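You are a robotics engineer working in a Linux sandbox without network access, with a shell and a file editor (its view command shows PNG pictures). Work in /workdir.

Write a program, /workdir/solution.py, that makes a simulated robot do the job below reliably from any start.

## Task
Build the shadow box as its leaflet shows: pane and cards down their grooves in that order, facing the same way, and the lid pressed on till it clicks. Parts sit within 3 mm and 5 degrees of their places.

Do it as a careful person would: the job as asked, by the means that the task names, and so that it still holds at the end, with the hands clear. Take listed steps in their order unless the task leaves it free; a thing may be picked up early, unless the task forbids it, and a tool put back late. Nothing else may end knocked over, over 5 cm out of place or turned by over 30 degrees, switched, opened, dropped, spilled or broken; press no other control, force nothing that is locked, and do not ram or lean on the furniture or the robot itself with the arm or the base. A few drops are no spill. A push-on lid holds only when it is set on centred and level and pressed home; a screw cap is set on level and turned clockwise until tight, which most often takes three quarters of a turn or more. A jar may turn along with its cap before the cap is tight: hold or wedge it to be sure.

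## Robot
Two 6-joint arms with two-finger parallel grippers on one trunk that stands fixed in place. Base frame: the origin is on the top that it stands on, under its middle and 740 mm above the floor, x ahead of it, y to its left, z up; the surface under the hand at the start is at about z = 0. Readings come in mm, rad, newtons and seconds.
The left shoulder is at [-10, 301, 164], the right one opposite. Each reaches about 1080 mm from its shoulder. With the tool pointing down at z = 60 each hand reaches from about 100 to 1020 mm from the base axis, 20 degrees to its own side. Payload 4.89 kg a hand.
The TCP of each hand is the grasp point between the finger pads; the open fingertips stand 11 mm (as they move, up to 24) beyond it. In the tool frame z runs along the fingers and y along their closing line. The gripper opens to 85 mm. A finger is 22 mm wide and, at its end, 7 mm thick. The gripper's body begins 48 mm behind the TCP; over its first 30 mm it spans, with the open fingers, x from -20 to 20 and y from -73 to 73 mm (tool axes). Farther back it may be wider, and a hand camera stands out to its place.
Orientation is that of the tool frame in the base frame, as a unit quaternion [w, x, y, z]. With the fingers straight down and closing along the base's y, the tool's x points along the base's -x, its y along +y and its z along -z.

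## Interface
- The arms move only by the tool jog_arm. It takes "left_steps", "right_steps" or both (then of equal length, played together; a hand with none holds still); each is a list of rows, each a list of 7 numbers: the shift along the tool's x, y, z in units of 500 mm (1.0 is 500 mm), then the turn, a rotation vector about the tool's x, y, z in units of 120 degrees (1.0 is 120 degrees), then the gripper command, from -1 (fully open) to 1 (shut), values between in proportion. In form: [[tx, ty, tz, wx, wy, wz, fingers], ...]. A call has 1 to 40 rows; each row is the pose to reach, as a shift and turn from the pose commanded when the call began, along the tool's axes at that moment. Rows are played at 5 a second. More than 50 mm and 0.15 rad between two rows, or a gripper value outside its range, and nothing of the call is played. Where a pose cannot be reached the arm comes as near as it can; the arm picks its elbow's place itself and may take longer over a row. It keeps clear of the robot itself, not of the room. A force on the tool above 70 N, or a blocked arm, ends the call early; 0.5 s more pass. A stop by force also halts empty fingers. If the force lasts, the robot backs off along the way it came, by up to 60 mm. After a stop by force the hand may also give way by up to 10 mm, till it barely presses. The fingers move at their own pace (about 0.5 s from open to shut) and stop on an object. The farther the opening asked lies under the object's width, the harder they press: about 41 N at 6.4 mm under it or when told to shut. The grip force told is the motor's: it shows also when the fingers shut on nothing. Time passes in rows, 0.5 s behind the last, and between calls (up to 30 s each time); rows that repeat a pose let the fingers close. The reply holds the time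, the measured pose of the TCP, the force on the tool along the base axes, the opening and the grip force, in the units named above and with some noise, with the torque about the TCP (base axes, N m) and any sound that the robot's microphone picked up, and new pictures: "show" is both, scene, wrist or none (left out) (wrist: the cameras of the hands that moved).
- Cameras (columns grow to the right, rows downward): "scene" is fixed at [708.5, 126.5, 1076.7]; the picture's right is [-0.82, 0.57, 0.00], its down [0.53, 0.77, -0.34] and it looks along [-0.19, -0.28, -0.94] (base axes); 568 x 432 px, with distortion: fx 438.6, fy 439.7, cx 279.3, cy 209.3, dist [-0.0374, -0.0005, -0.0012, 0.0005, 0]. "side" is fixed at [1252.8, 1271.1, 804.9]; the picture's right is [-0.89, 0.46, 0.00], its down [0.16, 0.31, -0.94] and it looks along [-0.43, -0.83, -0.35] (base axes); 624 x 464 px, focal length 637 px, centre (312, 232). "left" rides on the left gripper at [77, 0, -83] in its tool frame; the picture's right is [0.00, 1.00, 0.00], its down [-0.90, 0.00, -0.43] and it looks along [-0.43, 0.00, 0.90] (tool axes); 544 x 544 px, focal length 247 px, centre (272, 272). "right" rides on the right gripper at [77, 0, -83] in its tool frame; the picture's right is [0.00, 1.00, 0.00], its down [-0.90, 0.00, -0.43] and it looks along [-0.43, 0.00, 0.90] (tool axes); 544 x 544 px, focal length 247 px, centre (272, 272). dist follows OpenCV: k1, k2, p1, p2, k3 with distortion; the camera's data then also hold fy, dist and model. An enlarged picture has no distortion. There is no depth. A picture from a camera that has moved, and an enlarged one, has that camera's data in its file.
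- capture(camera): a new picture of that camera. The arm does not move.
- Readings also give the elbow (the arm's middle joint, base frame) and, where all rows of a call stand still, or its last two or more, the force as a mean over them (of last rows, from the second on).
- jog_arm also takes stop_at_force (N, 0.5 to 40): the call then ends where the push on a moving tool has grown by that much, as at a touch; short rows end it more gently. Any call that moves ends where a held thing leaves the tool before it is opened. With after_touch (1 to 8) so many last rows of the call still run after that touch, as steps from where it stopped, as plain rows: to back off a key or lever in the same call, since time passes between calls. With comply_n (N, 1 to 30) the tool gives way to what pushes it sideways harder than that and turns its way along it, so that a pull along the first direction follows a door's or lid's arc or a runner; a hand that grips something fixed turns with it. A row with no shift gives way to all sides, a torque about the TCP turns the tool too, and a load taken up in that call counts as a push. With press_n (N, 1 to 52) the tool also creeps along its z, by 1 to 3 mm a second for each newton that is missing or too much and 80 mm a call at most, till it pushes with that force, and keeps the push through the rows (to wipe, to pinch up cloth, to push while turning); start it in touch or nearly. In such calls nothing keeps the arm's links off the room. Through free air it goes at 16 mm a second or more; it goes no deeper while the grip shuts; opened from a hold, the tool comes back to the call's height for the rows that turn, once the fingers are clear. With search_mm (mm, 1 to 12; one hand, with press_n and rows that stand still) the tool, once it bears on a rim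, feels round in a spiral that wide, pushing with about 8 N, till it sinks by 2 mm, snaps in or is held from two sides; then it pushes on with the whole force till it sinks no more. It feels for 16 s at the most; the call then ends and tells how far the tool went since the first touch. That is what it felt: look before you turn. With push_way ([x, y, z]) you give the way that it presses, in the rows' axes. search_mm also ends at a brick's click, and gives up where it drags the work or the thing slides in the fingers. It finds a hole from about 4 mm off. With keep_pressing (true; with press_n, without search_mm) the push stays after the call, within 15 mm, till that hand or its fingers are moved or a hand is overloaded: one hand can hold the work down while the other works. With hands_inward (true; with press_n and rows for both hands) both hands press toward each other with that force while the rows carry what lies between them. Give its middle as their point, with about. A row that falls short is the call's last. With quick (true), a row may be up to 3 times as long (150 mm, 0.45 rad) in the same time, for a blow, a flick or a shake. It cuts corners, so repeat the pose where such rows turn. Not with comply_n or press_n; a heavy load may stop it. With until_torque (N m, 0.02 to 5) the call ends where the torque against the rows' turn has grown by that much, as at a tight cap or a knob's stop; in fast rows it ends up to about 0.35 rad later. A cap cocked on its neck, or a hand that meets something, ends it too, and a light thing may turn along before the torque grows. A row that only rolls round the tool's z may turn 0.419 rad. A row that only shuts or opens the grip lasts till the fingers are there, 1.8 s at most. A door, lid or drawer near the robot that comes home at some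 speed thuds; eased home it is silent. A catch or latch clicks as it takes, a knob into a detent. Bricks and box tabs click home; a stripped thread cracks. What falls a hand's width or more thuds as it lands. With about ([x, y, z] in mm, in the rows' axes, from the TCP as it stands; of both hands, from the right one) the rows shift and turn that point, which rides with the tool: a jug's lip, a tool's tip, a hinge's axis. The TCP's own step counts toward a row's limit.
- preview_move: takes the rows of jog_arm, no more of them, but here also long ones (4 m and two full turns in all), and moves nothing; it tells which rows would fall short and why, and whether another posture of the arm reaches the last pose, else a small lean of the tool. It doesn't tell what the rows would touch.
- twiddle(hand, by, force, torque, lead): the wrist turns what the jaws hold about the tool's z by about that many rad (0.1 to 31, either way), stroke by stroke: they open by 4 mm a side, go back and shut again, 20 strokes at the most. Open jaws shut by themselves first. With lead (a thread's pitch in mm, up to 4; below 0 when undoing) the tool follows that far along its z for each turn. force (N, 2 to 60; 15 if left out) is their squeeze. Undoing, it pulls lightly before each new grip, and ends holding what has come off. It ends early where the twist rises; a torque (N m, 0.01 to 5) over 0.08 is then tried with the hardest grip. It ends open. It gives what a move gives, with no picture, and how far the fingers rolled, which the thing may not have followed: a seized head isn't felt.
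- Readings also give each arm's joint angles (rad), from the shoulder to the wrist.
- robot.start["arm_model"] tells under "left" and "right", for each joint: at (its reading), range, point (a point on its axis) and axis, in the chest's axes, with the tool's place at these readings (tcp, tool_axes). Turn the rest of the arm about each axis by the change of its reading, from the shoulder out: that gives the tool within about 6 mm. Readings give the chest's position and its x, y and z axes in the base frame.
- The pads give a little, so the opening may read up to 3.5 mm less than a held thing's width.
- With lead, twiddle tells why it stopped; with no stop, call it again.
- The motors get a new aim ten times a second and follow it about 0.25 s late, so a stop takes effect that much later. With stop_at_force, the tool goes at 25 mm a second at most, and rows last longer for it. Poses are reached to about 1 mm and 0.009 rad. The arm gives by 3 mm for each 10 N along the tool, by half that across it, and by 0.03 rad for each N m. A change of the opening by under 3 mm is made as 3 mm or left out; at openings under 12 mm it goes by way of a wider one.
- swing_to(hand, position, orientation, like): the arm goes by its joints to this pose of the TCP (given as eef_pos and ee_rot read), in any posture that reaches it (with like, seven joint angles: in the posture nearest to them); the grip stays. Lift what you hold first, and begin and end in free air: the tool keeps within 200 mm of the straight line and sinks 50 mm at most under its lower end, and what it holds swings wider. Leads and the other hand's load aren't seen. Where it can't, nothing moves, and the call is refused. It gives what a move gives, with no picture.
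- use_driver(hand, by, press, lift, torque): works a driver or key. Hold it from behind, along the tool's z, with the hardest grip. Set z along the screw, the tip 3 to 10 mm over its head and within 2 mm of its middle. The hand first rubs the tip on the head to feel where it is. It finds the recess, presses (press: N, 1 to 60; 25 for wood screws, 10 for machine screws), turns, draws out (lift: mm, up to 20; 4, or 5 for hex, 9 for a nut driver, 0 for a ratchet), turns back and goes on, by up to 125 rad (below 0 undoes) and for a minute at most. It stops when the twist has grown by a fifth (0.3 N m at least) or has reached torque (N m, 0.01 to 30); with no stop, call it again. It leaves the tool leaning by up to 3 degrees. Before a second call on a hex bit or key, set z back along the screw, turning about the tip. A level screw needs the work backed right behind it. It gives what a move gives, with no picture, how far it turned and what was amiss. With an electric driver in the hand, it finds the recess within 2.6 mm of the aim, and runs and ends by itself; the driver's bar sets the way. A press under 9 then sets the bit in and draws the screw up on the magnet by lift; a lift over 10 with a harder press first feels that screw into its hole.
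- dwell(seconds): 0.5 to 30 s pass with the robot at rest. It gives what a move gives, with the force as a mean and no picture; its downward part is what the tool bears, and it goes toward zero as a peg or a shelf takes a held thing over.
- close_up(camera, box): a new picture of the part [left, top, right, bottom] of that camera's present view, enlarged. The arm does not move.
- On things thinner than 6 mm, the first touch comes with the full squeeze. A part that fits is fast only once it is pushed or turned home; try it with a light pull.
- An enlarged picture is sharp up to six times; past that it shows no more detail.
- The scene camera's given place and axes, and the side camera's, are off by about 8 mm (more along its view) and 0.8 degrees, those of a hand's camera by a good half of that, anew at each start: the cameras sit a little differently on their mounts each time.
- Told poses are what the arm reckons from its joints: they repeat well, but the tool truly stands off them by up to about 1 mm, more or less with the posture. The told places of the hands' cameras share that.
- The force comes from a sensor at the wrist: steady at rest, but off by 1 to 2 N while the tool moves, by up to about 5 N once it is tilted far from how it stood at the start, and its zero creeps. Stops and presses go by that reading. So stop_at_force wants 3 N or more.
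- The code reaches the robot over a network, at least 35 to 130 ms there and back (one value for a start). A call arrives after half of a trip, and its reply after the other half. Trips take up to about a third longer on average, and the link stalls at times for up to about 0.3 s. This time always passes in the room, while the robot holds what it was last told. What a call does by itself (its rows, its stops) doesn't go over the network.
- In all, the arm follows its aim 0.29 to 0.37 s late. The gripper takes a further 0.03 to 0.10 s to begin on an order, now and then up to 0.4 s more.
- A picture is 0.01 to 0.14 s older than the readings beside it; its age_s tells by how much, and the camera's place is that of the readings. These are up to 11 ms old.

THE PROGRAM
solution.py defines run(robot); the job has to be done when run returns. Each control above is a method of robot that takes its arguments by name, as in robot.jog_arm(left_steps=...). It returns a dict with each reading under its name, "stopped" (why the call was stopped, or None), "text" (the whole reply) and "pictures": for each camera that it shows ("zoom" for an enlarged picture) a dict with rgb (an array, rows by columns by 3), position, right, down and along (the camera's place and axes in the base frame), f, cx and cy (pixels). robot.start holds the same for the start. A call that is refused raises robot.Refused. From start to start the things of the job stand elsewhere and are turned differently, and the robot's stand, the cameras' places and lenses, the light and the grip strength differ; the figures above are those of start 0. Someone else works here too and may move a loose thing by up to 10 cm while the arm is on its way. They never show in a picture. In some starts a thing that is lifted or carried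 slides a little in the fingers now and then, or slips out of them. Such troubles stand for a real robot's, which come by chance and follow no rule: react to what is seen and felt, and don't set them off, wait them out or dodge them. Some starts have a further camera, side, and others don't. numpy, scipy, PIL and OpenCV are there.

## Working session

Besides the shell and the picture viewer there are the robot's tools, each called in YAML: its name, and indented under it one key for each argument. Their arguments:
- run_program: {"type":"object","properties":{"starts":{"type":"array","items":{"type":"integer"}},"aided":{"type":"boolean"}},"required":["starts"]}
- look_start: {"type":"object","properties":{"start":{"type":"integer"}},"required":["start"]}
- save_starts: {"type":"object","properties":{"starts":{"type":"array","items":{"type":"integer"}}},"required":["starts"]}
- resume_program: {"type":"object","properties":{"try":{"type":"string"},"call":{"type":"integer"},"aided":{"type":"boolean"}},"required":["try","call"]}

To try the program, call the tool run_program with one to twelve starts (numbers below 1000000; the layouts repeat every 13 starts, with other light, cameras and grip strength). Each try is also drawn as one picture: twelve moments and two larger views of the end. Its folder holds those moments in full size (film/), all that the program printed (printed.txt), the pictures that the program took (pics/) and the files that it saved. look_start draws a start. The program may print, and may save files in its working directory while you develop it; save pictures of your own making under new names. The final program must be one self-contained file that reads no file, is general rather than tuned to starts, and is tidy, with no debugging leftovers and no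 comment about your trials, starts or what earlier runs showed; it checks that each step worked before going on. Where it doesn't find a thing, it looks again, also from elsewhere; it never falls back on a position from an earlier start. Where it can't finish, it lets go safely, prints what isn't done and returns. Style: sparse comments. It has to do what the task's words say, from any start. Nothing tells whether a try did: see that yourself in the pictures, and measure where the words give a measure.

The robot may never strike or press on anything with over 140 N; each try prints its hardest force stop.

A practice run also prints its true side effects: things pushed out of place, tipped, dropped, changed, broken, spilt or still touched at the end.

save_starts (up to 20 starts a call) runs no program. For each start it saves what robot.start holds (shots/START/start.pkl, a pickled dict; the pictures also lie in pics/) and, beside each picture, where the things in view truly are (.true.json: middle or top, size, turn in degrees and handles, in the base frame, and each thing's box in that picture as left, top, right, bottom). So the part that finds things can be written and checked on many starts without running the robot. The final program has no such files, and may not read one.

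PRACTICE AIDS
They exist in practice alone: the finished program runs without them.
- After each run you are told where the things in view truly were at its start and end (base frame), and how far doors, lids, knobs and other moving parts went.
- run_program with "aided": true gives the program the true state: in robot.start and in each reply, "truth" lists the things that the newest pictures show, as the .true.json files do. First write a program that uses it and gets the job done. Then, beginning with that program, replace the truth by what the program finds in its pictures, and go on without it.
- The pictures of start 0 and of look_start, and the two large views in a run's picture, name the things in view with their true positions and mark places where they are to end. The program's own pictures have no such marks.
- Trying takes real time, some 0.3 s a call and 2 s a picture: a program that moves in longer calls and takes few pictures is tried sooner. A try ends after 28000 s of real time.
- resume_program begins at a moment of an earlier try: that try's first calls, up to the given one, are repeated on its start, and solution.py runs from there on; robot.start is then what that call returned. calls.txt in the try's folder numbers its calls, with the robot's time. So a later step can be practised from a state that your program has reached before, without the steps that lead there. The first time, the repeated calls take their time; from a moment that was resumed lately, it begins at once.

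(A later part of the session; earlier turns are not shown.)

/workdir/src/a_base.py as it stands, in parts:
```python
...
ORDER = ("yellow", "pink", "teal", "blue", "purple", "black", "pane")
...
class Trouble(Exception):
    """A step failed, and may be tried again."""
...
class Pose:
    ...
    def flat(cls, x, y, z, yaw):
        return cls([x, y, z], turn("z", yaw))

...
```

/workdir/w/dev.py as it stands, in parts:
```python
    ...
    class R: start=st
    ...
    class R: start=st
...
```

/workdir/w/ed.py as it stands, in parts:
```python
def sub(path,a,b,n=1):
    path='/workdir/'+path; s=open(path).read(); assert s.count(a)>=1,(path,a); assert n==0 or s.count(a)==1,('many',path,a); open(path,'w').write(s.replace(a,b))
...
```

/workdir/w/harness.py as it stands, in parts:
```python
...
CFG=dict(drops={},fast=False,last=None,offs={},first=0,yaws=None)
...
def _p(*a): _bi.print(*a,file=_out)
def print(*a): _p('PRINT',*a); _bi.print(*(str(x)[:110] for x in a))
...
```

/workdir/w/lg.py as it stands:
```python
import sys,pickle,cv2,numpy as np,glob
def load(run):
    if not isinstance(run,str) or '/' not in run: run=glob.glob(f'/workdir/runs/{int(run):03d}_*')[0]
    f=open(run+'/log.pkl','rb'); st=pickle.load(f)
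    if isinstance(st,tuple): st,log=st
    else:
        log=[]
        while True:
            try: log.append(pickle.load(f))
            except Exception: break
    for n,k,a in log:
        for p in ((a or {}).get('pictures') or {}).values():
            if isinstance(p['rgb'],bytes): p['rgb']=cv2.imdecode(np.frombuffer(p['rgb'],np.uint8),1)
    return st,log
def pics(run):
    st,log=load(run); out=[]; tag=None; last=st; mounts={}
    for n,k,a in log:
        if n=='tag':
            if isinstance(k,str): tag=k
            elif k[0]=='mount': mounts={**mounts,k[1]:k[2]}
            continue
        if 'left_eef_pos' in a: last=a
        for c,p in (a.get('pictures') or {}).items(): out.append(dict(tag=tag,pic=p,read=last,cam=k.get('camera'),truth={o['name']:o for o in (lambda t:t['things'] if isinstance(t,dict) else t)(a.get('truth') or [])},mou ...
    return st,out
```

```bash
cd /workdir && cat src/b_fit.py src/b_find.py
```

```text
# ---------------------------------------------------------------- pictures

class View:
    """A picture from a hand's camera, placed by the TCP reading and the camera's mount."""

    def __init__(self, picture, tcp, mount):
        self.rgb = np.asarray(picture["rgb"]).astype(np.float32)
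        self.told = np.array([picture[k] for k in ("right", "down", "along")], float)
        self.f, self.centre = picture["f"], np.array([picture["cx"], picture["cy"]], float)
        self.size = np.array(self.rgb.shape[1::-1])
        self.tcp = np.array(tcp, float)
        self.clear = np.pad(np.ones(self.size[::-1] - 6, np.uint8), 3)
        self.maps = {}
        self.place(mount)

    def place(self, mount):
        self.eye = self.tcp + self.told.T @ mount[:3]
        self.axes = Rotation.from_rotvec(mount[3:]).as_matrix().T @ self.told

    def project(self, points):
        d = (np.asarray(points, float) - self.eye) @ self.axes.T
        return self.centre + self.f * d[..., :2] / np.maximum(d[..., 2:], 1.0)

    def scale(self, points):
        """Pixels per mm there."""
        return self.f / np.maximum((np.asarray(points) - self.eye) @ self.axes[2], 1.0)

    def span(self, length, places):
        return min(int(length * self.scale(places.mean(0)) + 0.5), 20)

    def cover(self, corners):
        """Marks a convex body that blocks the view."""
        hull = cv2.convexHull(np.clip(self.project(corners), -9000, 9000).astype(np.int32))
        cv2.fillConvexPoly(self.clear, hull, 0)

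    def pixel(self, u, v):
        """The number of the pixel there; the picture's margin stands for all that lies beyond it."""
        width, height = (int(n) for n in self.size)
        return np.clip(v, 0, height - 1).astype(np.int32) * width + np.clip(u, 0, width - 1).astype(np.int32)

    def shows(self, uv):
        return self.clear.take(self.pixel(uv[..., 0], uv[..., 1])) > 0

    def sights(self, p, R, points):
        """For many poses of a thing, the slopes of the rays to its points, and their pixels."""
        x, y, z = turned(self.axes @ R, points) + np.float32((p - self.eye) @ self.axes.T).T[..., None]
        reach = 1 / np.maximum(z, 1)
        x, y = x * reach, y * reach
        f, cx, cy = (float(n) for n in (self.f, *self.centre))
        return x, y, self.pixel(cx + f * x, cy + f * y)

    def likeness(self, colour, slack=0):
        """How much each pixel, or one within slack, looks like the colour, judged against the grey board."""
        if slack:
            if (colour, slack) not in self.maps:
                self.maps[colour, slack] = widened(self.likeness(colour), slack)
            return self.maps[colour, slack]
        if colour not in self.maps:
            soft = cv2.GaussianBlur(self.rgb, (0, 0), 1) + 3
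            tint = np.log(soft[::4, ::4, [0, 2]] / soft[::4, ::4, [1]])
            grey = soft[::4, ::4][(np.abs(tint).max(2) < 0.24) & (soft[::4, ::4, 1] > 70)]
            board = np.median(grey, axis=0) if len(grey) > 200 else np.full(3, 170)
            # Overexposed pixels have lost the light's colour cast.
            board = board * (board.mean() / board) ** ramp(soft.max(2, keepdims=True), 215, 255)
            hue, rich, light = cv2.split(cv2.cvtColor((soft / board).astype(np.float32), cv2.COLOR_RGB2HSV))
            if colour in HUES:
                middle, width, least = HUES[colour]
                like = ramp(np.abs(wrap(hue - middle)), width + 4, width - 4) * ramp(rich, least, least + 0.12)
                like *= ramp(light * rich, 0.04, 0.09)
            elif colour == "black":
                like = ramp(light, 0.5, 0.3) * ramp(light * rich, 0.13, 0.07)
            else:
                like = ramp(light, 0.2, 0.35) * ramp(rich, 0.4, 0.25)
            self.maps[colour] = like
        return self.maps[colour]

    def edges(self, slack):
        """For each direction, how clear an edge runs within slack pixels of each pixel."""
        if 0 not in self.maps:
            soft = cv2.GaussianBlur(np.log(self.rgb + 25), (0, 0), 1.1)
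            gx, gy = (cv2.Sobel(soft, cv2.CV_32F, *order) / 8 for order in ((1, 0), (0, 1)))
            xx, xy, yy = ((a * b).sum(2) for a, b in ((gx, gx), (gx, gy), (gy, gy)))
            self.maps[0] = np.empty((DIRECTIONS, *xx.shape), np.uint8)
            for way, clarity in enumerate(self.maps[0]):
                c, s = (float(f(way * np.pi / DIRECTIONS)) for f in (np.cos, np.sin))
                power = yy * c * c - 2 * xy * c * s + xx * s * s
                across, along = np.sqrt(np.abs(power)), np.sqrt(np.abs(xx + yy - power))
                clarity[:] = 255 * np.maximum(across - 1.5 * along, 0) / (across + 0.03)
        if slack not in self.maps:
            self.maps[slack] = np.array([widened(clarity, slack) for clarity in self.maps[0]])
        return self.maps[slack]


def widened(image, slack):
    disc = cv2.getStructuringElement(cv2.MORPH_ELLIPSE, (2 * slack + 1,) * 2)
    return cv2.GaussianBlur(cv2.dilate(image, disc), (0, 0), slack / 2)


def ramp(value, zero, one):
    return np.clip((value - zero) / (one - zero), 0, 1)


def turned(R, points):
    """x, y and z of the points, for each of many turns."""
    return np.float32(np.swapaxes(R, 0, 1)) @ np.float32(points.T)


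def sample(image, uv):
    at = [uv[..., 1] - 0.5, uv[..., 0] - 0.5]
    if image.ndim == 2:
        return map_coordinates(image, at, order=1, mode="nearest")
    return np.stack([sample(image[..., k], uv) for k in range(image.shape[2])], -1)


def box(low, high):
    return np.array([[x, y, z] for z in (high[2], low[2]) for x in (low[0], high[0]) for y in (low[1], high[1])])


def solid(low, high, step):
    """Points that fill a box."""
    axes = [np.linspace(a, b, int(np.ceil((b - a) / step)) + 1) for a, b in zip(low, high)]
    return np.stack(np.meshgrid(*axes), -1).reshape(-1, 3)


def box_edges(low, high):
    """End, end and the normals of the two faces that meet there."""
    unit, ends = np.eye(3), np.array([low, high], float)
    for axis, i, j in product(range(3), (0, 1), (0, 1)):
        u, v = (axis + 1) % 3, (axis + 2) % 3
        foot = ends[i, u] * unit[u] + ends[j, v] * unit[v]
        yield (*(foot + ends[:, [axis]] * unit[axis]), (2 * i - 1) * unit[u], (2 * j - 1) * unit[v])


def top_edges(low, high):
    corners = box([*low, 0], [*high, 0])[[0, 1, 3, 2]].astype(float)
    return [(a, b, UP, UP) for a, b in zip(corners, np.roll(corners, 1, 0))]


def outline(corners, count):
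    """Points spread along a closed polygon."""
    corners = np.array(corners, float)
    shares = (np.arange(count)[:, None, None] + 0.5) / count
    return (corners + shares * (np.roll(corners, 1, 0) - corners)).reshape(-1, 3)


class Shape:
    """Dots along the edges of a thing, spots that have its colour and spots beside it, in its own axes."""

    def __init__(self, edges, colour, spots, beside=None, leans=(0,), enough=0.5):
        self.colour, self.spots, self.beside, self.leans, self.enough = colour, spots, beside, leans, enough
        dots = []
        for a, b, *normals in edges:
            length = np.linalg.norm(b - a)
            if length > 10:
                dots += [(a + (k + 0.5) / 20 * (b - a), (b - a) / length, *normals) for k in range(20)]
        self.points, self.tangents, *self.normals = np.array(dots).transpose(1, 0, 2)

    def facing(self, p, R, view, dots=slice(None)):
        """For many poses, which dots lie on a face that is turned to the camera."""
        eye = np.float32((view.eye - p)[:, None] @ R)[:, 0]
        first, second = (eye @ np.float32(n[dots].T) > (n * self.points)[dots].sum(1) for n in self.normals)
        return first | second

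    def coloured(self, p, R, views, slack=0):
        def share(spots, least, slack=0):
            found = seen = 0
            for view in views:
                pixels = view.sights(p, R, spots)[2]
                shown = view.clear.take(pixels)
                found = found + (view.likeness(self.colour, view.span(slack, p)).take(pixels) * shown).sum(1)
                seen = seen + shown.sum(1)
            return found / np.maximum(seen, least)

        own = share(self.spots, 0.6 * len(self.spots), slack)
        return own if self.beside is None else own * ramp(own - share(self.beside, 1), 0, 0.3)

    def outlined(self, p, R, views, slack, every=1):
        found = seen = whole = 0
        dots = slice(every // 2, None, every)
        for view in views:
            x, y, pixels = view.sights(p, R, self.points[dots])
            dx, dy, dz = turned(view.axes @ R, self.tangents[dots])
            way = np.rint(np.arctan2(dy - y * dz, dx - x * dz) * (DIRECTIONS / np.pi)).astype(np.int32) % DIRECTIONS
            facing = self.facing(p, R, view, dots)
            shown = facing * view.clear.take(pixels)
            edges = view.edges(view.span(slack, p))
            found = found + (edges.take(way * view.clear.size + pixels) * shown).sum(1) / 255
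            seen, whole = seen + shown.sum(1), np.maximum(whole, facing.sum(1))
        return found / np.maximum(seen, 0.75 * whole + 1e-6)

    def rate(self, p, R, views, slack, every):
        """How well each of many poses matches the pictures, in colour and, where that is fair, in outline."""
        def batches(numbers):
            return np.array_split(numbers, len(numbers) // 1000 + 1)

        scores = np.concatenate([self.coloured(p[k], R[k], views, slack / 2) for k in batches(np.arange(len(p)))])
        scores[scores < 0.5 * scores.max()] = 0
        for k in batches(np.flatnonzero(scores)):
            if len(k):
                scores[k] = np.sqrt(scores[k]) * self.outlined(p[k], R[k], views, slack, every)
        return scores

    def search(self, views, about, spans, step, keep=1):
        """The best poses on a level grid round a pose. spans: x and y in mm, yaw in degrees."""
        steps = (step, step, 0.9 * step)
        x, y, yaws = (size * np.arange(-(span // size), span // size + 1) for span, size in zip(spans, steps))
        places = about.p + np.array([(a, b, 0) for a in x for b in y])
        turns = np.array([turn("z", about.yaw + yaw) @ turn("y", lean) for yaw in yaws for lean in self.leans], "f")
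        scores = self.rate(np.tile(np.float32(places), (len(turns), 1)), np.repeat(turns, len(places), 0), views,
                           0.6 * step, 2).reshape(len(turns), -1)
        best, left = [], scores.max(0)
        for _ in range(keep):
            k = np.argmax(left)
            best.append(Pose(places[k], Rotation.from_matrix(turns[np.argmax(scores[:, k])]).as_matrix()))
            left[(np.abs(places - places[k]) < 2.5 * step).all(1)] = -1
        return best

    def trace(self, pose, view, reach):
        """The dots that show, and the nearest clear edge across each: dot numbers, pixels and normals."""
        uv = view.project(pose(self.points))
        dots = np.flatnonzero(self.facing(pose.p[None], pose.R[None], view)[0] & view.shows(uv))
        uv, along = uv[dots], view.project(pose(self.points + self.tangents)[dots]) - uv[dots]
        along /= np.linalg.norm(along, axis=1, keepdims=True) + 1e-9
        across = along[:, ::-1] * [1, -1]
        reach = np.maximum(reach * view.scale(pose(self.points[dots])), 1.5)[:, None]
        offsets = np.arange(-20, 20.1, 0.5)
        grid = uv[:, None] + offsets[:, None] * across[:, None]
        colours = np.mean([sample(view.rgb, grid + k * along[:, None]) for k in (-3, -1, 1, 3)], 0)
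        slope = np.linalg.norm(gaussian_filter1d(colours, 1.6, axis=1, order=1, mode="nearest"), axis=2)
        before, top, after = slope[:, :-2], slope[:, 1:-1], slope[:, 2:]
        contrast = top / (colours[:, 1:-1].mean(2) + 25)
        worth = (top >= before) & (top > after) & (contrast > 0.008) & (np.abs(offsets[1:-1]) < 1.5 * reach)
        worth = worth * contrast / (contrast + 0.03) * np.exp(-(offsets[1:-1] / reach) ** 2)
        at = np.arange(len(dots)), np.argmax(worth, axis=1)
        nudge = 0.25 * (after - before)[at] / np.maximum((2 * top - before - after)[at], 1e-6)
        good = worth[at] > 0
        return dots[good], (uv + (offsets[1:-1][at[1]] + nudge)[:, None] * across)[good], across[good], len(dots)

    def fit(self, views, place, x0, spread, reaches=(1.5, 0.8, 0.5)):
        """Refines x so that the pose place(x, view) lies on the pictures' edges.

        Returns x and the share of the dots that found an edge.
        """
        def misses(x):
            found = []
            for view, (dots, uv, across, _) in zip(views, marks):
                points = place(x, view)(self.points[dots])
                found.append(((view.project(points) - uv) * across).sum(1) / view.scale(points))
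            return np.concatenate(found)

        x, spread = np.array(x0, float), np.array(spread, float)
        for reach in reaches:
            marks = [self.trace(place(x, view), view, reach) for view in views]
            x = least_squares(lambda x: np.r_[misses(x), 0.3 * (x - x0) / spread], x, x_scale=spread, max_nfev=20,
                              loss=forgiving(len(x)), f_scale=reach / 3).x
        return x, np.sum(np.abs(misses(x)) < 0.4) / max(sum(mark[3] for mark in marks), 40)

    def settle(self, views, pose, spread=None):
        """The pose nearby that fits best, and how sure it is, from 0 to 1."""
        def place(x, _=None):
            return pose @ Pose(x[:3], Rotation.from_rotvec(np.radians(x[3:])).as_matrix())

        x, share = self.fit(views, place, np.zeros(6), spread or (3, 3, 1.5, 0.01, 0.01 + max(self.leans), 2))
        pose = place(x)
        at = pose.p[None], pose.R[None], views
        return pose, share * (ramp(self.coloured(*at), 0, self.enough) * np.sqrt(self.outlined(*at, 0.25)))[0]

    def find(self, views, about, spans, step):
        """The best pose within spans of about, and how sure it is."""
        found = []
        for rough in self.search(views, about, spans, step, keep=2):
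            if step > 2:
                rough, = self.search(views, rough, (1.6 * step,) * 3, 1.5)
            for start in self.search(views, rough, (2.5, 2.5, 1), 0.5, keep=3):
                found.append(self.settle(views, start))
        return surest(found)

    def hunt(self, views, p, R):
        """Climbs from the best of many poses, in all six freedoms. Returns the top one and how sure it is."""
        chance, middle, tries = np.random.default_rng(0), self.spots.mean(0), 40
        shown = sum(view.clear.take(view.sights(p, R, middle[None])[2][:, 0]) for view in views)
        enough = shown >= min(shown.max(), 2)
        p, R = p[enough], R[enough]
        for slack, keep in ((8, 400), (4, 80), (2, 16), (1, 5)):
            best = np.argsort(-self.rate(p, R, views, slack, 4))[:keep]
            p, R = p[best], R[best]
            for _ in range(4):
                shifts, spins = chance.normal(0, 0.5 * slack, (2, len(p) * tries, 3))
                shifts[::tries] = spins[::tries] = 0
                old = np.repeat(R, tries, 0)
                R = Rotation.from_rotvec(spins, degrees=True).as_matrix() @ old
                p = np.repeat(p, tries, 0) + shifts + (old - R) @ middle
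                best = self.rate(p, R, views, slack, 4).reshape(-1, tries).argmax(1) + np.arange(0, len(p), tries)
                p, R = p[best], R[best]
        return surest(self.settle(views, Pose(*at), LOOSE) for at in zip(p, R))


def surest(findings):
    return max(findings, key=lambda finding: finding[1])


def forgiving(priors):
    """Cauchy's loss and its derivatives, but for the last residuals, which stay squares."""
    def loss(z):
        values = np.array([np.log1p(z), 1 / (1 + z), -1 / (1 + z) ** 2])
        values[:, -priors:] = z[-priors:], np.ones(priors), np.zeros(priors)
        return values

    return loss


def rectangle(x, y):
    return [[-x, -y, 0], [-x, y, 0], [x, y, 0], [x, -y, 0]]


def card_shape(colour):
    edges = list(box_edges([-CARD_T / 2, -CARD_W / 2, -CARD_H], [CARD_T / 2, CARD_W / 2, 0]))
    border = outline([[0, -67, -6], [0, 67, -6], [0, 67, -95], [0, -67, -95]], 8)
    beside = outline([[0, -90, 20], [0, 90, 20], [0, 90, -120], [0, -90, -120]], 4)
    return Shape(edges, colour, border, None if colour == "pane" else beside, leans=(-1.8, 0, 1.8))


def top_edge_shape(colour):
    return Shape(top_edges([-CARD_T / 2, -62], [CARD_T / 2, 62]), colour, solid([0, -62, 0], [0, 62, 0], 3),
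                 solid([-2.5, -62, 0], [2.5, 62, 0], 6))


def scenery_shape(colour):
    """Only the yellow card's picture doesn't show from behind."""
    corners, front = np.array([(0, y, height - CARD_H) for y, height in SCENERY[colour]], float), np.eye(3)[0]
    return Shape([(a, b, front, front if colour == "yellow" else -front) for a, b in zip(corners, corners[1:])],
                 colour, corners)


FRAME = Shape([edge for edge in box_edges([-36, -80, -80], [36, 80, 0]) if edge[1][2] == 0]
              + top_edges([-31, -71.5], [31, 71.5]), "wood",
              outline(rectangle(33.5, 76), 8), outline(rectangle(52, 100), 5), enough=0.95)
CARDS = {colour: card_shape(colour) for colour in ORDER}
LID = Shape([*box_edges([-36, -80, -6], [36, 80, 0]), *top_edges([-26, 12], [26, 64]),
             *top_edges([-26, -64], [26, -12])], "wood", outline(rectangle(31, 72), 8),
            np.r_[outline(rectangle(48, 92), 4), outline(rectangle(10, 40), 1)[::2]])


# ---------------------------------------------------------------- finding things

def sheet_at(x, y, yaw):
    """The leaflet's sheet, from the middle of its lower edge."""
    return Pose.flat(x, y, 3, yaw) @ Pose([0, 0, 0], turn("y", -30))


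def sheet_pattern():
    """Points on the sheet and how light the print is there."""
    ink = np.ones((SHEET_H, SHEET_W), np.float32)
    for left, top, right, bottom, shade in SHEET_BLOCKS:
        ink[top:bottom, left:right] = shade
    ink = cv2.GaussianBlur(ink, (0, 0), 5)
    v, u = np.mgrid[4:SHEET_H:8, 4:SHEET_W:8].reshape(2, -1)
    return np.c_[0 * u, u - SHEET_W / 2, SHEET_H - v], ink[v, u]


def find_sheet(views):
    points, shades = sheet_pattern()
    images = [cv2.GaussianBlur(v.rgb[..., 2], (0, 0), 2) for v in views]

    def match(x):
        total, seen, placed = 0.0, 0.0, sheet_at(*x)(points)
        for view, image in zip(views, images):
            uv = view.project(placed)
            ok = view.shows(uv)
            if ok.mean() > 0.12:
                total += ok.mean() * correlation(sample(image, uv[ok]), shades[ok])
                seen += ok.mean()
        return total / (seen + 0.1)

    start = max(((x, y, 0) for x in range(200, 360, 14) for y in range(-260, 260, 14)), key=match)
    best = climb(match, start, (6, 6, 3))
    return sheet_at(*best), match(best)


def landings(shape, middle, spread, frame, count=300000):
    """Many poses in which a dropped thing may have come to rest round a place."""
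    chance = np.random.default_rng(0)
    if shape is LID:
        angles = chance.uniform(-90, 90, count), *chance.normal(0, 14, (2, count))
    else:
        angles = (chance.normal(0, 10, count), chance.uniform(-160, 160, count).clip(-90, 90),
                  20 * chance.standard_cauchy(count))
    R = np.float32((Rotation.from_rotvec(chance.normal(0, 0.1, (count, 3)))
                    * Rotation.from_euler("ZYX", np.transpose(angles), degrees=True)).as_matrix())
    centre = shape.spots.mean(0)
    p = np.c_[middle[:2] + chance.uniform(-spread, spread, (count, 2)), chance.uniform(0, 28, count)]
    on_frame = (np.abs(frame.inverse()(p)[:, :2]) < (70, 110)).all(1) & (chance.random(count) < 0.6)
    p[on_frame, 2] = chance.uniform(25, RIM_Z + 5, on_frame.sum())
    p[:, 2] -= (R[:, 2] @ np.float32(shape.points[::19] - centre).T).min(1)
    return np.float32(p - R @ centre), R


def guesses(pose, pivot, shift, angles, count=6000):
    """Many poses near one, shifted and turned about a point in its own axes."""
    chance = np.random.default_rng(0)
    R = pose.R @ Rotation.from_rotvec(chance.normal(0, angles, (count, 3)), degrees=True).as_matrix()
    return pose(pivot) - R @ pivot + chance.normal(0, shift, (count, 3)), R


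def shows_in_groove(view, colour, seat):
    """How clearly a card's top edge shows down in its groove, from 0 to 1."""
    edge, places = top_edge_shape(colour), seat(solid([-2, 0, -SUNK], [2, 0, -SUNK], 0.25))
    at = places, np.tile(seat.R, (len(places), 1, 1)), [view]
    return np.max(edge.coloured(*at) * edge.outlined(*at, 0.3))


def right_way_round(views, colour, card):
    """Of the four poses with the same outline, the one that the card's picture bears out."""
    scenery, middle = scenery_shape(colour), Pose([0, 0, -CARD_H / 2], np.eye(3))

    def evidence(pose):
        at = pose.p[None], pose.R[None]
        shown = any(scenery.facing(*at, view).any() for view in views)
        return shown * (scenery.outlined(*at, views, 1.2)[0] - 0.35) + 0.03 * np.trace(pose.R)

    return max((card @ middle @ Pose([0, 0, 0], np.diag(signs)) @ middle.inverse()
                for signs in ((1, 1, 1), (1, -1, -1), (-1, 1, -1), (-1, -1, 1))), key=evidence)


def correlation(a, b):
    a, b = a - a.mean(), b - b.mean()
    return a @ b / np.sqrt((a @ a) * (b @ b) + 1e-9)


def climb(score, start, steps):
    simplex = np.array(start, float) + np.r_[np.zeros((1, len(steps))), np.diag(steps)]
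    return minimize(lambda x: -score(x), simplex[0], method="Nelder-Mead",
                    options=dict(initial_simplex=simplex, xatol=0.1, fatol=1e-3, maxfev=250)).x


def fit_mount(views, frame, mount):
    """The camera's true mount and the frame's pose, from pictures of the rim from several sides."""
    def place(x, view):
        view.place(x[4:])
        return Pose.flat(*x[:4])

    def misses(x):
        found = [(view.project(place(x, view)(RIM)) - uv) / view.scale(frame.p) for view, uv in zip(views, corners)]
        return np.r_[np.ravel(found), 0.3 * (x - x0) / spread]

    x0 = np.r_[frame.p, frame.yaw, mount]
    spread = np.array([20, 20, 3, 10, 5, 5, 5, 0.015, 0.015, 0.015])
    corners = []
    for view in views:
        view.place(mount)
        found, _ = surest(FRAME.find([view], frame.raised(dz), (27, 27, 6), 3) for dz in range(-12, 13, 4))
        corners.append(view.project(found(RIM)))
    x = x0
    for scale in (4, 0.7):
        x = least_squares(misses, x, x_scale=spread, loss=forgiving(len(x)), f_scale=scale).x
    x, share = FRAME.fit(views, place, x, spread)
    return x[4:], Pose.flat(*x[:4]), share
```

```bash
cd /workdir && cat w/harness.py mk.py w/dev.py w/ed.py w/lt.sh; ls runs | tail -20; cat runs/016_start201/printed.txt | head -30; sed -n 85,140p runs/016_start201/calls.txt | cut -c1-220
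```

```text
# ---- practice harness
import pickle as _pk, sys as _sys, os as _os, re as _re, builtins as _bi, resource as _res
np.set_printoptions(precision=1,suppress=True,linewidth=200)
_m=_re.search(r'start(\d+)',_os.getcwd()); SEED=int(_m.group(1)) if _m else 0
_rng=np.random.default_rng(SEED)
CFG=dict(drops={},fast=False,last=None,offs={},first=0,yaws=None)
#CFG#
_out=open('log.txt','w',buffering=1)
def _p(*a): _bi.print(*a,file=_out)
def print(*a): _p('PRINT',*a); _bi.print(*(str(x)[:110] for x in a))
class _Log:
    def __init__(s, robot):
        st=dict(robot.start)
        if CFG['first']:
            st['pictures']={c:robot.capture(camera=c)['pictures'][c] for c in('left','right')}
            if 'arm_model' not in st: st['arm_model']=_pk.load(open('/workdir/runs/014_start129/log.pkl','rb'))['arm_model']
        s._r=robot; s.start=st; s.Refused=robot.Refused; s.truth={}; s.n=0; s._t(robot.start); s.drop=None; s.f=open('log.pkl','wb'); _pk.dump(st,s.f)
    def _t(s,r):
        t=r.get('truth') or []
        for o in (t['things'] if isinstance(t,dict) else t):
            old=s.truth.get(o['name']); s.truth[o['name']]=o
            if not old or np.linalg.norm(np.subtract(old['centre'],o['centre']))<=2.5: continue
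            if _part[0] not in o['name'] or CFG['first']: _p('   [moved]',s.n,o['name'],old['centre'],o['centre'],o['yaw'],o['tilt'])
    def __getattr__(s,name):
        f=getattr(s._r,name)
        def call(**k):
            key=next((x for x in k if x.endswith('_steps')),None); cut=False
            if name=='jog_arm' and s.drop is not None and k[key][0][6]>0.99 and max(abs(v) for v in k[key][-1][:3])>0.04:
                rows=k[key]
                if s.drop<len(rows):
                    rows=[r[:6]+[0.66 if _part[0]!='lid' else 0.1] if i>=s.drop else r for i,r in enumerate(rows)][:s.drop+3]; k[key]=rows+[rows[-1]]*3; cut=True; s.drop=None
                else: s.drop-=len(rows)
            r=f(**k); s.n+=1
            if cut:
                r=f(**{key:[[0]*6+[1]]*4},show='none'); s.n+=1; r['stopped']='let go by the harness'
            s._t(r); keep={**r,'pictures':{c:{**p,'rgb':cv2.imencode('.png',np.asarray(p['rgb']))[1].tobytes()} for c,p in (r.get('pictures') or {}).items()}}
            _pk.dump((name,k,keep),s.f); s.f.flush()
            if r.get('stopped'):
                side=key[:-6] if key else k.get('hand')
                _p('   [stop]',s.n,r['stopped'][:90],r.get(side+'_eef_pos'),r.get(side+'_wrist_force'),r.get(side+'_wrist_torque'))
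            if r.get('heard'): _p('   [heard]',s.n,r['heard'])
            return r
        return call
    def tag(s,t): _pk.dump(('tag',t,None),s.f)
_R=[None]; _part=['-']; _fast=[False]
def _truth(key):
    return next((o for n,o in _R[0].truth.items() if key in n),None)
def _wrap(cls,name,after=None,before=None):
    f=getattr(cls,name)
    def g(self,*a,**k):
        if before: before(self,*a,**k)
        r=f(self,*a,**k)
        if after: after(self,r,*a,**k)
        return r
    setattr(cls,name,g)
def _key(sh): return 'box frame' if sh is FRAME else 'box lid' if sh is LID else sh.colour
def _mid(sh): return [0,0,-60 if sh is FRAME else 4.5 if sh is LID else -50]
def _true_pose(sh):
    t=_truth(_key(sh)); return Pose.flat(*np.subtract(t['centre'],_mid(sh)),wrap(t['yaw']-90,180))
class _Dummy:
    def cover(s,*a): pass
_look=Hand.look
def _hlook(h,*a,**k):
    who=_sys._getframe(1).f_code.co_name
    if _fast[0] and who not in('calibrate','circle','hand_over','seated','survey','<listcomp>'): return _Dummy()
    _R[0].tag(('mount',h.side,h.mount.copy())); _R[0].tag(who+' '+_part[0]); return _look(h,*a,**k)
Hand.look=_hlook
def _report(who,sh,pose,sure):
    t=_truth(_key(sh)); extra=''
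    if t: extra=f"err {pose(_mid(sh))-t['centre']} {wrap(pose.yaw-t['yaw']+90,180):.1f} tilt {t['tilt']}"
    _p(f'  {_R[0].n} {who} {_key(sh)} {pose.p} {pose.yaw:.1f} sure {sure:.2f} {extra}')
_find=Shape.find
def _sfind(sh,views,*a,**k):
    if isinstance(views[0],_Dummy): return _true_pose(sh),0.8
    r=_find(sh,views,*a,**k); who=_sys._getframe(1).f_code.co_name
    if who not in('fit_mount','<genexpr>'): _report(who,sh,*r)
    return r
Shape.find=_sfind
_wrap(Shape,'hunt',lambda sh,r,*a:_report('hunt',sh,*r))
_sig=shows_in_groove
def shows_in_groove(view,colour,seat):
    if isinstance(view,_Dummy): return float(abs(_truth(colour)['centre'][2]-73)<3 and np.linalg.norm((seat.p-_truth(colour)['centre'])[:2])<4)
    r=_sig(view,colour,seat); _p('  strip',round(r,2)); return r
_rwr=right_way_round
def right_way_round(*a):
    r=_rwr(*a); _p('  lies n',r.R[:,0].round(2).tolist(),'up',r.R[:,2].round(2).tolist(),'corners',r(box(*CARD_BOX))[[0,1,5,4],2].round()); return r
_wrap(Job,'choose',lambda j,r,*a:_p('  chose',r[0].side,round(heading(r[1].inverse())),r[1].inverse().p,'room',round(r[0].room([p@r[1].inverse() for p in a[1]],j.leaflet))))
def _held(h,held,label):
    t=_truth(_part[0] if _part[0]!='lid' else 'box lid')
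    if t: _p(' ',_R[0].n,label,h.side,'off',t['centre']-(h.pose@held)([0,0,-50 if _part[0]!='lid' else 4.5]),'tilt',t['tilt'],'tip',held.inverse()([0,0,24]),'tool z',h.pose.R[:,2].round(2).tolist(),'grip',h.read('finger_force'),h.read('opening'))
_wrap(Job,'grip',lambda j,r,h,*a:_held(h,r,'grip'))
_wrap(Job,'scoop',lambda j,r,*a:_held(j.hand,r,'scooped'))
_wrap(Hand,'shut',lambda h,r:_p('  shut',_R[0].n,h.side,h.pose.p,h.pose.R[:,2].round(2).tolist(),'F',h.read('wrist_force'),'open',h.read('opening')) if h.pose.tilt>22 else 0)
_sc=Job.scoop
def _scoop(j,card,things):
    _R[0].tag(('state',dict(card=(card.p,card.R),frame=(j.frame.p,j.frame.R),lid=j.lid and (j.lid.p,j.lid.R),stands={c:s and (s.p,s.R) for c,s in j.stands.items()},groove=j.groove,leaflet=j.leaflet.data),None))
    return _sc(j,card,things)
Job.scoop=_scoop
_pc=Job.put_card
def _put(j,held):
    off=CFG['offs'].pop(j.groove,None)
    if off is not None: _p('  offset',off); held=held@Pose(off[:3],turn('x',off[3]))
    return _pc(j,held)
Job.put_card=_put
class _Done(Exception): pass
_fit_card=Job.fit_card
_loc=Job.locate
Job.locate=lambda j,sh,*a: None if sh.colour in ORDER[:CFG['first']] else _loc(j,sh,*a)
def _fc(j,g):
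    if g<CFG['first']: return
    _part[0]=ORDER[g]; _p('==',ORDER[g],_R[0].n,_res.getrusage(0).ru_maxrss//1024,'MB'); _R[0].drop=CFG['drops'].get(g); _fast[0]=CFG['fast'] and g not in CFG['drops'] and g not in CFG['offs']
    if g in CFG['drops']: _p('  drop at row',_R[0].drop)
    try: _fit_card(j,g)
    finally:
        t=_truth(ORDER[g]); f=_truth('box frame')
        if t: _p('  end',np.subtract(t['centre'],f['centre']),t['yaw'],t['tilt'])
    if g==CFG['last']: raise _Done
Job.fit_card=_fc
def _bl(j): _part[0]='lid'; _fast[0]=False; _R[0].drop=CFG['drops'].get(7); _p('== lid',_R[0].n)
_wrap(Job,'fit_lid',None,_bl)
def _bc(j): _fast[0]=False
_wrap(Job,'clear',None,_bc)
_fm=fit_mount
def fit_mount(views,frame,mount):
    r=_fm(views,frame,mount); d=r[0]-mount; _p('  mount',d[:3],np.degrees(d[3:]),r[1].p,round(r[1].yaw,2),round(r[2],2)); return r
def _creep(h,*a,**k):
    L=_sys._getframe(2)
    if L.f_code.co_name.startswith('put'): _held(h,L.f_locals['held'],'slide')
_wrap(Hand,'creep',before=_creep)
_run=run
def run(robot):
    r=_R[0]=_Log(robot)
    try: _run(r)
    except _Done: pass
    finally: _p('END',r.n,_res.getrusage(0).ru_maxrss//1024,'MB')
import sys,ast,glob
src=''.join(open(f).read() for f in [f'/workdir/src/{n}.py' for n in ('a_base','b_fit','b_find','c_hand','c_plan','d_job')])
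if sys.argv[1:]!=['final']: src+=open('/workdir/w/harness.py').read().replace('#CFG#',' '.join(sys.argv[1:]))
ast.parse(src); open('/workdir/solution.py','w').write(src); print(len(src.splitlines()),'lines')
import sys,time; sys.path.insert(0,'w')
from lg import *
np.set_printoptions(precision=2,suppress=True,linewidth=200)
import glob as _g
for f in ('a_base','b_fit','b_find','c_hand','c_plan','d_job'): exec(open(f'/workdir/src/{f}.py').read())
def views_of(run,prefix):
    st,P=pics('runs/'+run)
    class R: start=st
    H={s:Hand(R,s) for s in('left','right')}
    for p in P:
        if not (p['tag'] or '').startswith(prefix): continue
        h=H[p['cam']]; h.reply=p['read']; h.mount=p['mounts'].get(p['cam'],h.mount)
        v=h.view(p['pic']); v.truth=p['truth']; v.tag=p['tag']; v.hand=h; v.tool=h.pose; v.opening=float(h.read('opening'))
        yield v
def tru(v,name): return [o for n,o in v.truth.items() if name in n][0]
def draw(v,shape,pose,label='',size=480,im=None):
    if im is None: im=np.ascontiguousarray(v.rgb[...,::-1].astype(np.uint8))
    uv=v.project(pose(shape.points)); fc=shape.facing(pose.p[None],pose.R[None],v)[0]
    for q,s in zip(uv[fc],v.shows(uv)[fc]): cv2.circle(im,tuple(int(c) for c in np.clip((q-0.5)*16,-1e5,1e5)),14,(0,255,0) if s else (0,0,255),-1,cv2.LINE_AA,4)
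    cv2.putText(im,label,(4,16),0,0.55,(255,0,255),1)
    return im
def sheet(ims,c=4,size=480,out='w/m.png'):
    ims=[cv2.resize(i,(size,size),interpolation=cv2.INTER_AREA) for i in ims]
    while len(ims)%c: ims.append(np.zeros_like(ims[0]))
    cv2.imwrite(out,np.vstack([np.hstack(ims[i:i+c]) for i in range(0,len(ims),c)]))
def groups(run,prefix='circle'):
    G={}
    for v in views_of(run,prefix): G.setdefault(v.tag.split()[-1],[]).append(v)
    return G
def bgr(v): return np.ascontiguousarray(v.rgb[...,::-1].astype(np.uint8))
def circles(run,limit=99):
    """lists of views, one per circle"""
    st,log=load('runs/'+run)
    class R: start=st
    H={s:Hand(R,s) for s in('left','right')}; last=st; tag=''; mounts={}; cur=[]; c=0; out=0
    ends={int(l.split()[0]) for l in open('runs/'+run+'/log.txt') if ' hunt ' in l}
    for n,k,a in log:
        if n=='tag':
            if isinstance(k,str): tag=k
            elif k[0]=='mount': mounts[k[1]]=k[2]
            continue
        c+=1+(a.get('stopped')=='let go by the harness')
        if 'left_eef_pos' in a: last=a
        for cam,p in (a.get('pictures') or {}).items():
            if not tag.startswith('circle'): continue
            h=H[k['camera']]; h.reply=last; h.mount=mounts[h.side]; v=h.view(p); v.call=c; v.name=tag.split()[-1]
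            t=a.get('truth') or []; v.truth={o['name']:o for o in (t['things'] if isinstance(t,dict) else t)}
            cur.append(v)
            if c in ends:
                yield cur; cur=[]; out+=1
                if out>=limit: return
    if cur: yield cur
def dataset(pat='*'):
    import pickle,glob
    for fn in sorted(glob.glob(f'/workdir/w/set/{pat}.pkl')):
        d=pickle.load(open(fn,'rb')); V=[]
        for e in d['views']:
            v=View.__new__(View); v.__dict__.update(e); v.rgb=cv2.imdecode(e['png'],1).astype(np.float32); v.maps={}
            v.clear=np.unpackbits(e['clear'])[:v.rgb[...,0].size].reshape(v.rgb.shape[:2]); V.append(v)
        yield fn.split('/')[-1][:-4],d['name'],Pose(*d['P']),Pose.flat(*(d['frame'] or (445,0))[:2],130,0),V
def sub(path,a,b,n=1):
    path='/workdir/'+path; s=open(path).read(); assert s.count(a)>=1,(path,a); assert n==0 or s.count(a)==1,('many',path,a); open(path,'w').write(s.replace(a,b))
A,B,F,H,P,J=('src/'+n+'.py' for n in('a_base','b_fit','b_find','c_hand','c_plan','d_job'))
#!/bin/bash
# log without the preparation
for r in "$@"; do echo "#### $r"; sed -n '/^==/,$p' runs/$r/log.txt | grep -v 'chose\|see_frame.*sure 0.[6-9]' | cut -c1-175 | head -${N:-60}; done
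012_start127
012_start128
013_start125
013_start126
013_start127
013_start128
014_start129
014_start130
014_start131
014_start132
014_start133
015_start129
016_start201
016_start202
016_start203
016_start204
016_start205
016_start206
017_start201
018_start201
teal: the right arm did not get through: stopped in row 10 (right hand): the held thing left the tool; the commanded pose is now the measured one
teal: it could not be passed to the other hand
Not done: teal, blue, purple, black, pane, lid. Stopped because the fingers can't get at a dropped piece where it lies.
85 199.4 s jog_arm
86 202.3 s jog_arm
87 202.4 s close_up
88 205.1 s jog_arm
89 207.6 s jog_arm
90 208.7 s jog_arm
91 210.4 s jog_arm
92 212.8 s jog_arm
93 214.0 s jog_arm
94 215.1 s jog_arm
95 216.7 s jog_arm
96 218.2 s jog_arm
97 219.6 s jog_arm
98 221.3 s jog_arm
99 222.8 s jog_arm
100 224.2 s jog_arm
101 229.1 s jog_arm
102 234.1 s jog_arm
103 234.2 s close_up
104 239.2 s jog_arm
105 244.1 s jog_arm
106 244.2 s close_up
107 249.1 s jog_arm
108 249.2 s close_up
109 257.1 s jog_arm
110 257.1 s close_up
111 262.1 s jog_arm
112 267.1 s jog_arm
113 267.1 s close_up
114 272.1 s jog_arm
115 272.2 s close_up
116 282.2 s jog_arm
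117 288.8 s jog_arm
118 291.9 s jog_arm
119 294.9 s jog_arm
120 296.0 s jog_arm
121 297.9 s jog_arm
122 304.3 s jog_arm
123 309.2 s jog_arm
124 311.8 s jog_arm
125 314.6 s jog_arm
126 319.7 s jog_arm
127 319.8 s close_up
128 322.0 s jog_arm
129 322.0 s close_up
130 324.5 s jog_arm
131 325.6 s jog_arm
132 327.4 s jog_arm
133 328.9 s jog_arm
134 334.1 s jog_arm
135 335.6 s jog_arm
136 337.2 s jog_arm
137 342.3 s jog_arm
138 347.4 s jog_arm
139 347.4 s close_up
140 352.8 s jog_arm
```

```bash
cd /workdir && N=90 w/lt.sh 016_start201; cat w/lg.py; cat w/t29.py
```

```text
#### 016_start201
import sys,pickle,cv2,numpy as np,glob
def load(run):
    if not isinstance(run,str) or '/' not in run: run=glob.glob(f'/workdir/runs/{int(run):03d}_*')[0]
    f=open(run+'/log.pkl','rb'); st=pickle.load(f)
    if isinstance(st,tuple): st,log=st
    else:
        log=[]
        while True:
            try: log.append(pickle.load(f))
            except Exception: break
    for n,k,a in log:
        for p in ((a or {}).get('pictures') or {}).values():
            if isinstance(p['rgb'],bytes): p['rgb']=cv2.imdecode(np.frombuffer(p['rgb'],np.uint8),1)
    return st,log
def pics(run):
    st,log=load(run); out=[]; tag=None; last=st; mounts={}
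    for n,k,a in log:
        if n=='tag':
            if isinstance(k,str): tag=k
            elif k[0]=='mount': mounts={**mounts,k[1]:k[2]}
            continue
        if 'left_eef_pos' in a: last=a
        for c,p in (a.get('pictures') or {}).items(): out.append(dict(tag=tag,pic=p,read=last,cam=k.get('camera'),truth={o['name']:o for o in (lambda t:t['things'] if isinstance(t,dict) else t)(a.get('truth') or [])},mounts=mounts))
    return st,out
from dev import *
import glob,pickle
ref=pickle.load(open('w/rest11b.pkl','rb')); old=pickle.load(open('w/rest11.pkl','rb'))
class Stop(Exception): pass
def mkjob(run):
    st,log=pickle.load(open('runs/'+run+'/log.pkl','rb'))
    class R: start=st
    j=Job(R); j.find_leaflet(); t=st['truth']; t=t['things'] if isinstance(t,dict) else t; T={}
    for o in t: T.setdefault(o['name'],o)
    for n,k,a in log:
        t=(a or {}).get('truth') or []; t=t['things'] if isinstance(t,dict) else t
        for o in t: T.setdefault(o['name'],o)
    g=lambda key:[o for n,o in T.items() if key in n][0]
    j.frame=Pose.flat(*g('box frame')['centre'][:2],130,0); j.lid=Pose.flat(*g('box lid')['centre'][:2],21,g('box lid')['yaw']-90)
    j.stands={c:Pose.flat(*g(c)['centre'][:2],109,0) for c in ORDER}; j.hand=j.hands[0]
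    return j
if __name__=='__main__':
  for d in sorted(glob.glob('runs/011_*')):
    run=d[5:]; j=mkjob(run)
    rooms=[]
    for hand in j.hands:
        path=[hand.eye_at(j.frame.raised(h).p+a*attitude(yaw)[:,0],attitude(yaw,lean)) for yaw,lean,h,a in ((90, 0, 150, 25), (90, 25, 220, 0), (-90, 0, 220, 15), (-90, 25, 170, 0))]
        rooms.append(round(hand.room(path,j.leaflet)))
    print(run,'frame',j.frame.p[1],'calib room',rooms)
    for (r,name),(p,R) in ref.items():
        if r!=run: continue
        card=Pose(p,R)
        if name=='pane' and r[-3:] in('117','123'): continue
        j.groove=ORDER.index(name); t0=time.process_time()
        j.search=lambda *a:(card,None); sys.modules["dev"].right_way_round=lambda v,c,k:k
        def use(h): j.hand=h
        j.use=use
        def trav(goal,hand=None):
            L=sys._getframe(1); who=L.f_code.co_name; L=L.f_locals
            if who=='fetch_card': print('   ',name,'direct',j.hand.side,L['aperture'],'tilt',round(goal.tilt),end=' ')
            else:
                held=L['held']; tip=held.inverse()([0,0,24]); g=L['path'][-1]; m=j.plan_meeting(j.hand,held)
                gap=clearance(np.concatenate([placed(L['balls'],q) for q in L['path']]),L['things'])
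                print('   ',name,'scoop',j.hand.side,len(L['options']),'tip',tip,'slant',round(held.tilt if held.R[2,2]<0 else 180-held.tilt),'miss',round(np.degrees(np.arcsin(g.R[:,2]@card.R[:,0]))),'tilt',round(g.tilt),'z',g.R[:,2],'gap',round(gap,1),'meet tilt',round((m[0]@held.inverse()).tilt),end=' ')
            raise Stop
        j.travel=trav
        try: j.fetch_card([])
        except Stop: pass
        except (Trouble,DeadEnd) as e: print('   ',name,e,end=' ')
        print(round(time.process_time()-t0,1))sed: can't read runs/016_start201/log.txt: No such file or directory
```

```bash
cd /workdir && cat > w/t50.py <<'E'
import sys; sys.path.insert(0,'w')
from dev import *
run=sys.argv[1]; a,b=int(sys.argv[2]),int(sys.argv[3])
st,log=load('runs/'+run); c=0
for n,k,r in log:
    if n=='tag':
        if not isinstance(k,str) and k[0]=='state':
            s=k[1]; print('STATE card',s['card'][0],'\n',s['card'][1],'frame',s['frame'][0],{c:v and v[0][:2].round().tolist() for c,v in s['stands'].items()},s['groove'])
        continue
    c+=1+(r.get('stopped')=='let go by the harness')
    if a<=c<=b and n=='jog_arm':
        side=[x for x in k if x.endswith('_steps')][0][:-6]
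        w,x,y,z=r[side+'_ee_rot']; R=Rotation.from_quat([x,y,z,w]).as_matrix()
        print(c,side,len(k[side+'_steps']),r[side+'_eef_pos'],'z',R[:,2],'y',R[:,1],'F',r[side+'_wrist_force'],'open',r[side+'_opening'],r['stopped'] and r['stopped'][:60],r.get('heard'))
E
python3 w/t50.py 016_start201 96 130
```

```text
Traceback (most recent call last):
  File "/workdir/w/t50.py", line 4, in <module>
    st,log=load('runs/'+run); c=0
           ~~~~^^^^^^^^^^^^^
  File "/workdir/w/lg.py", line 4, in load
    f=open(run+'/log.pkl','rb'); st=pickle.load(f)
FileNotFoundError: [Errno 2] No such file or directory: 'runs/016_start201/log.pkl'
```

```bash
cd /workdir && ls runs/016_start201 runs/016_start201/film runs/017_start201 runs/018_start201; ls runs/016_start201/pics | tail -50; cat runs/017_start201/log.txt | cut -c1-200 | tail -40; cat runs/016_start201/printed.txt
```

```text
runs/016_start201:
calls.txt
film
film.png
pics
printed.txt
solution.py

runs/016_start201/film:
00_0s.png
01_20s.png
02_53s.png
03_93s.png
04_110s.png
05_140s.png
06_166s.png
07_208s.png
08_249s.png
09_298s.png
10_373s.png
11_421s.png

runs/017_start201:
calls.txt
film
film.png
log.pkl
log.txt
pics
printed.txt
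solution.py

runs/018_start201:
calls.txt
film
film.png
log.pkl
log.txt
pics
printed.txt
solution.py
036_zoom.json
036_zoom.png
037_zoom.json
037_zoom.png
040_zoom.json
040_zoom.png
055_zoom.json
055_zoom.png
065_zoom.json
065_zoom.png
072_zoom.json
072_zoom.png
079_zoom.json
079_zoom.png
089_zoom.json
089_zoom.png
104_zoom.json
104_zoom.png
110_zoom.json
110_zoom.png
129_zoom.json
129_zoom.png
132_zoom.json
132_zoom.png
135_zoom.json
135_zoom.png
137_zoom.json
137_zoom.png
141_zoom.json
141_zoom.png
143_zoom.json
143_zoom.png
158_zoom.json
158_zoom.png
160_zoom.json
160_zoom.png
171_zoom.json
171_zoom.png
175_zoom.json
175_zoom.png
178_zoom.json
178_zoom.png
181_zoom.json
181_zoom.png
183_zoom.json
183_zoom.png
186_zoom.json
186_zoom.png
189_zoom.json
189_zoom.png
  5 locate box frame [440.5  -2.2 129.4] -0.1 sure 0.73 err [-4.5 -2.2 -0.6] -0.1 tilt 0
   [moved] 6 shadow box frame [445.0, 0.0, 70.0] [384.0, 19.0, 70.0] 89.0 0
  mount [ -9.  -17.6  14.5] [-4.6  2.5 -0.6] [393.9  22.9 114.3] 0.03 0.43
  18 locate box frame [379.2  17.5 129.8] -0.8 sure 0.68 err [-4.7 -1.5 -0.2] 0.2 tilt 0
  mount [  4.  -51.8  36.7] [-9.9 -0.7  0.3] [383.9  13.8  88.1] -0.73 0.38
  31 locate box frame [379.1  17.4 130.1] -0.8 sure 0.64 err [-4.9 -1.6  0.1] 0.2 tilt 0
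  mount [  3.4 -52.   38.7] [-9.6 -0.6  0. ] [384.   13.3  86.7] -0.54 0.35
  44 locate box frame [379.1  17.6 130.2] -0.8 sure 0.64 err [-4.9 -1.4  0.2] 0.2 tilt 0
PRINT Not done: yellow, pink, teal, blue, purple, black, pane, lid. Stopped because the frame could not be measured.
END 52 305 MB
teal: the right arm did not get through: stopped in row 10 (right hand): the held thing left the tool; the commanded pose is now the measured one
teal: it could not be passed to the other hand
Not done: teal, blue, purple, black, pane, lid. Stopped because the fingers can't get at a dropped piece where it lies.
```

```bash
cd /workdir && python3 - <<'E'
import sys; sys.path.insert(0,'w')
from ed import *
sub('w/harness.py',"    _part[0]=ORDER[g]; _p('==',","    if g==CFG['first'] and CFG.get('stand'):\n        j.stands[ORDER[g]]=Pose.flat(*CFG['stand'],109,0); _pick=j.pick_card\n        def _once():\n            j.pick_card=_pick; raise Trouble('harness')\n        j.pick_card=_once\n    _part[0]=ORDER[g]; _p('==',")
E
python3 mk.py "CFG.update(first=2,last=2,stand=(420,-220))"
```

```text
1410 lines
```

resume_program:
  try: "016_start201"
  call: 100
  aided: true

```text
start 201: the program ran to its end; ended at 390 s after 64 calls; force stops 0; side effects: none; picture: runs/019_start201/film.png
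truly, at the start (base frame, mm): shadow box frame middle [445.0, 0.0, 70.0], turned 90.0 degrees; white rimmed pane middle [571.0, 220.0, 59.0], turned 90.0 degrees; black scenery card middle [501.0, -220.0, 59.0], turned 90.0 degrees; purple scenery card middle [472.0, 220.0, 59.0], turned 90.0 degrees; blue scenery card middle [580.0, -220.0, 59.0], turned 90.0 degrees; teal scenery card middle [420.0, -220.0, 59.0], turned 90.0 degrees; pink scenery card middle [370.0, 220.0, 59.0], turned 90.0 degrees; yellow scenery card middle [341.0, -220.0, 59.0], turned 90.0 degrees; shadow box lid middle [580.0, 0.0, 26.0], turned 90.0 degrees; shadow box leaflet middle [182.0, -14.0, 133.0], turned 87.0 degrees
truly, at the end (base frame, mm): shadow box frame middle [445.0, 0.0, 70.0], turned 90.0 degrees; white rimmed pane middle [571.0, 220.0, 59.0], turned 90.0 degrees; black scenery card middle [502.0, -220.0, 59.0], turned 90.0 degrees; purple scenery card middle [472.0, 220.0, 59.0], turned 90.0 degrees; blue scenery card middle [580.0, -220.0, 59.0], turned 90.0 degrees; teal scenery card middle [460.0, -220.0, 53.0], turned 90.0 degrees; pink scenery card middle [427.0, -2.0, 73.0], turned 90.0 degrees; yellow scenery card middle [418.0, -1.0, 73.0], turned 90.0 degrees; shadow box lid middle [580.0, 0.0, 26.0], turned 90.0 degrees
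teal: harness
Not done: teal, blue, purple, black, pane, lid. Stopped because the fingers can't get at a dropped piece where
```

```bash
cd /workdir && N=90 w/lt.sh 019_start201; python3 w/t50.py 019_start201 50 70
```

```text
#### 019_start201
== teal 32 326 MB
PRINT teal: harness
  47 hunt teal [ 502.4 -219.8   78.1] -0.6 sure 0.49 err [ 0.   0.2 -1.5] -0.6 tilt 56
  54 hunt teal [ 501.6 -219.7   79.4] -0.4 sure 0.58 err [ 0.   0.3 -1.3] -0.4 tilt 56
  lies n [0.55, -0.0, -0.83] up [0.83, 0.0, 0.55] corners [80. 80. 25. 25.]
  end [  15. -220.  -17.] 90.0 56
PRINT Not done: teal, blue, purple, black, pane, lid. Stopped because the fingers can't get at a dropped piece where it lies.
END 62 366 MB
50 right 21 [499.6, -220.2, 278.0] z [ 0. -0. -1.] y [-0.  1. -0.] F [-0.2, -0.4, 0.1] open 85.0 None None
51 right 21 [497.9, -189.1, 277.6] z [-0. -0. -1.] y [ 1.  0. -0.] F [0.2, 0.3, -0.2] open 85.0 None None
53 right 21 [423.6, -221.3, 322.3] z [ 0.18  0.   -0.98] y [0. 1. 0.] F [0.2, 0.5, 0.2] open 85.0 None None
STATE card [ 501.6  -219.66   79.44] 
 [[ 0.55  0.    0.83]
 [-0.    1.    0.  ]
 [-0.83 -0.    0.55]] frame [444.71   0.46 129.74] {'yellow': None, 'pink': None, 'teal': [420.0, -220.0], 'blue': [579.0, -221.0], 'purple': [473.0, 220.0], 'black': [504.0, -220.0], 'pane': [571.0, 215.0]} 2
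55 left 2 [239.4, 269.7, 640.2] z [-0.  0. -1.] y [-0.  1.  0.] F [0.2, 0.1, 0.7] open 85.0 None None
56 right 2 [423.6, -221.3, 322.2] z [ 0.18  0.   -0.98] y [0. 1. 0.] F [0.1, 0.7, -0.2] open 85.0 None None
57 left 4 [239.4, 269.7, 640.2] z [-0.  0. -1.] y [-0.  1.  0.] F [0.2, 0.3, 0.6] open 85.0 None None
58 left 4 [240.0, 269.5, 679.5] z [-0.  0. -1.] y [-0.  1.  0.] F [0.1, 0.0, -0.3] open 85.0 None None
59 left 3 [240.3, 270.5, 640.6] z [-0.   -0.01 -1.  ] y [ 0.01  1.   -0.01] F [0.1, 0.2, 0.9] open 85.0 None None
60 right 4 [423.6, -221.3, 322.3] z [ 0.18  0.   -0.98] y [0. 1. 0.] F [0.1, 0.5, 0.2] open 85.0 None None
61 right 4 [415.7, -221.5, 362.2] z [ 0.18  0.   -0.98] y [0. 1. 0.] F [0.2, 0.5, -0.3] open 85.0 None None
62 right 13 [241.4, -269.5, 640.9] z [-0.   -0.01 -1.  ] y [-0.    1.   -0.01] F [0.0, 0.3, -0.3] open 85.0 None None
```

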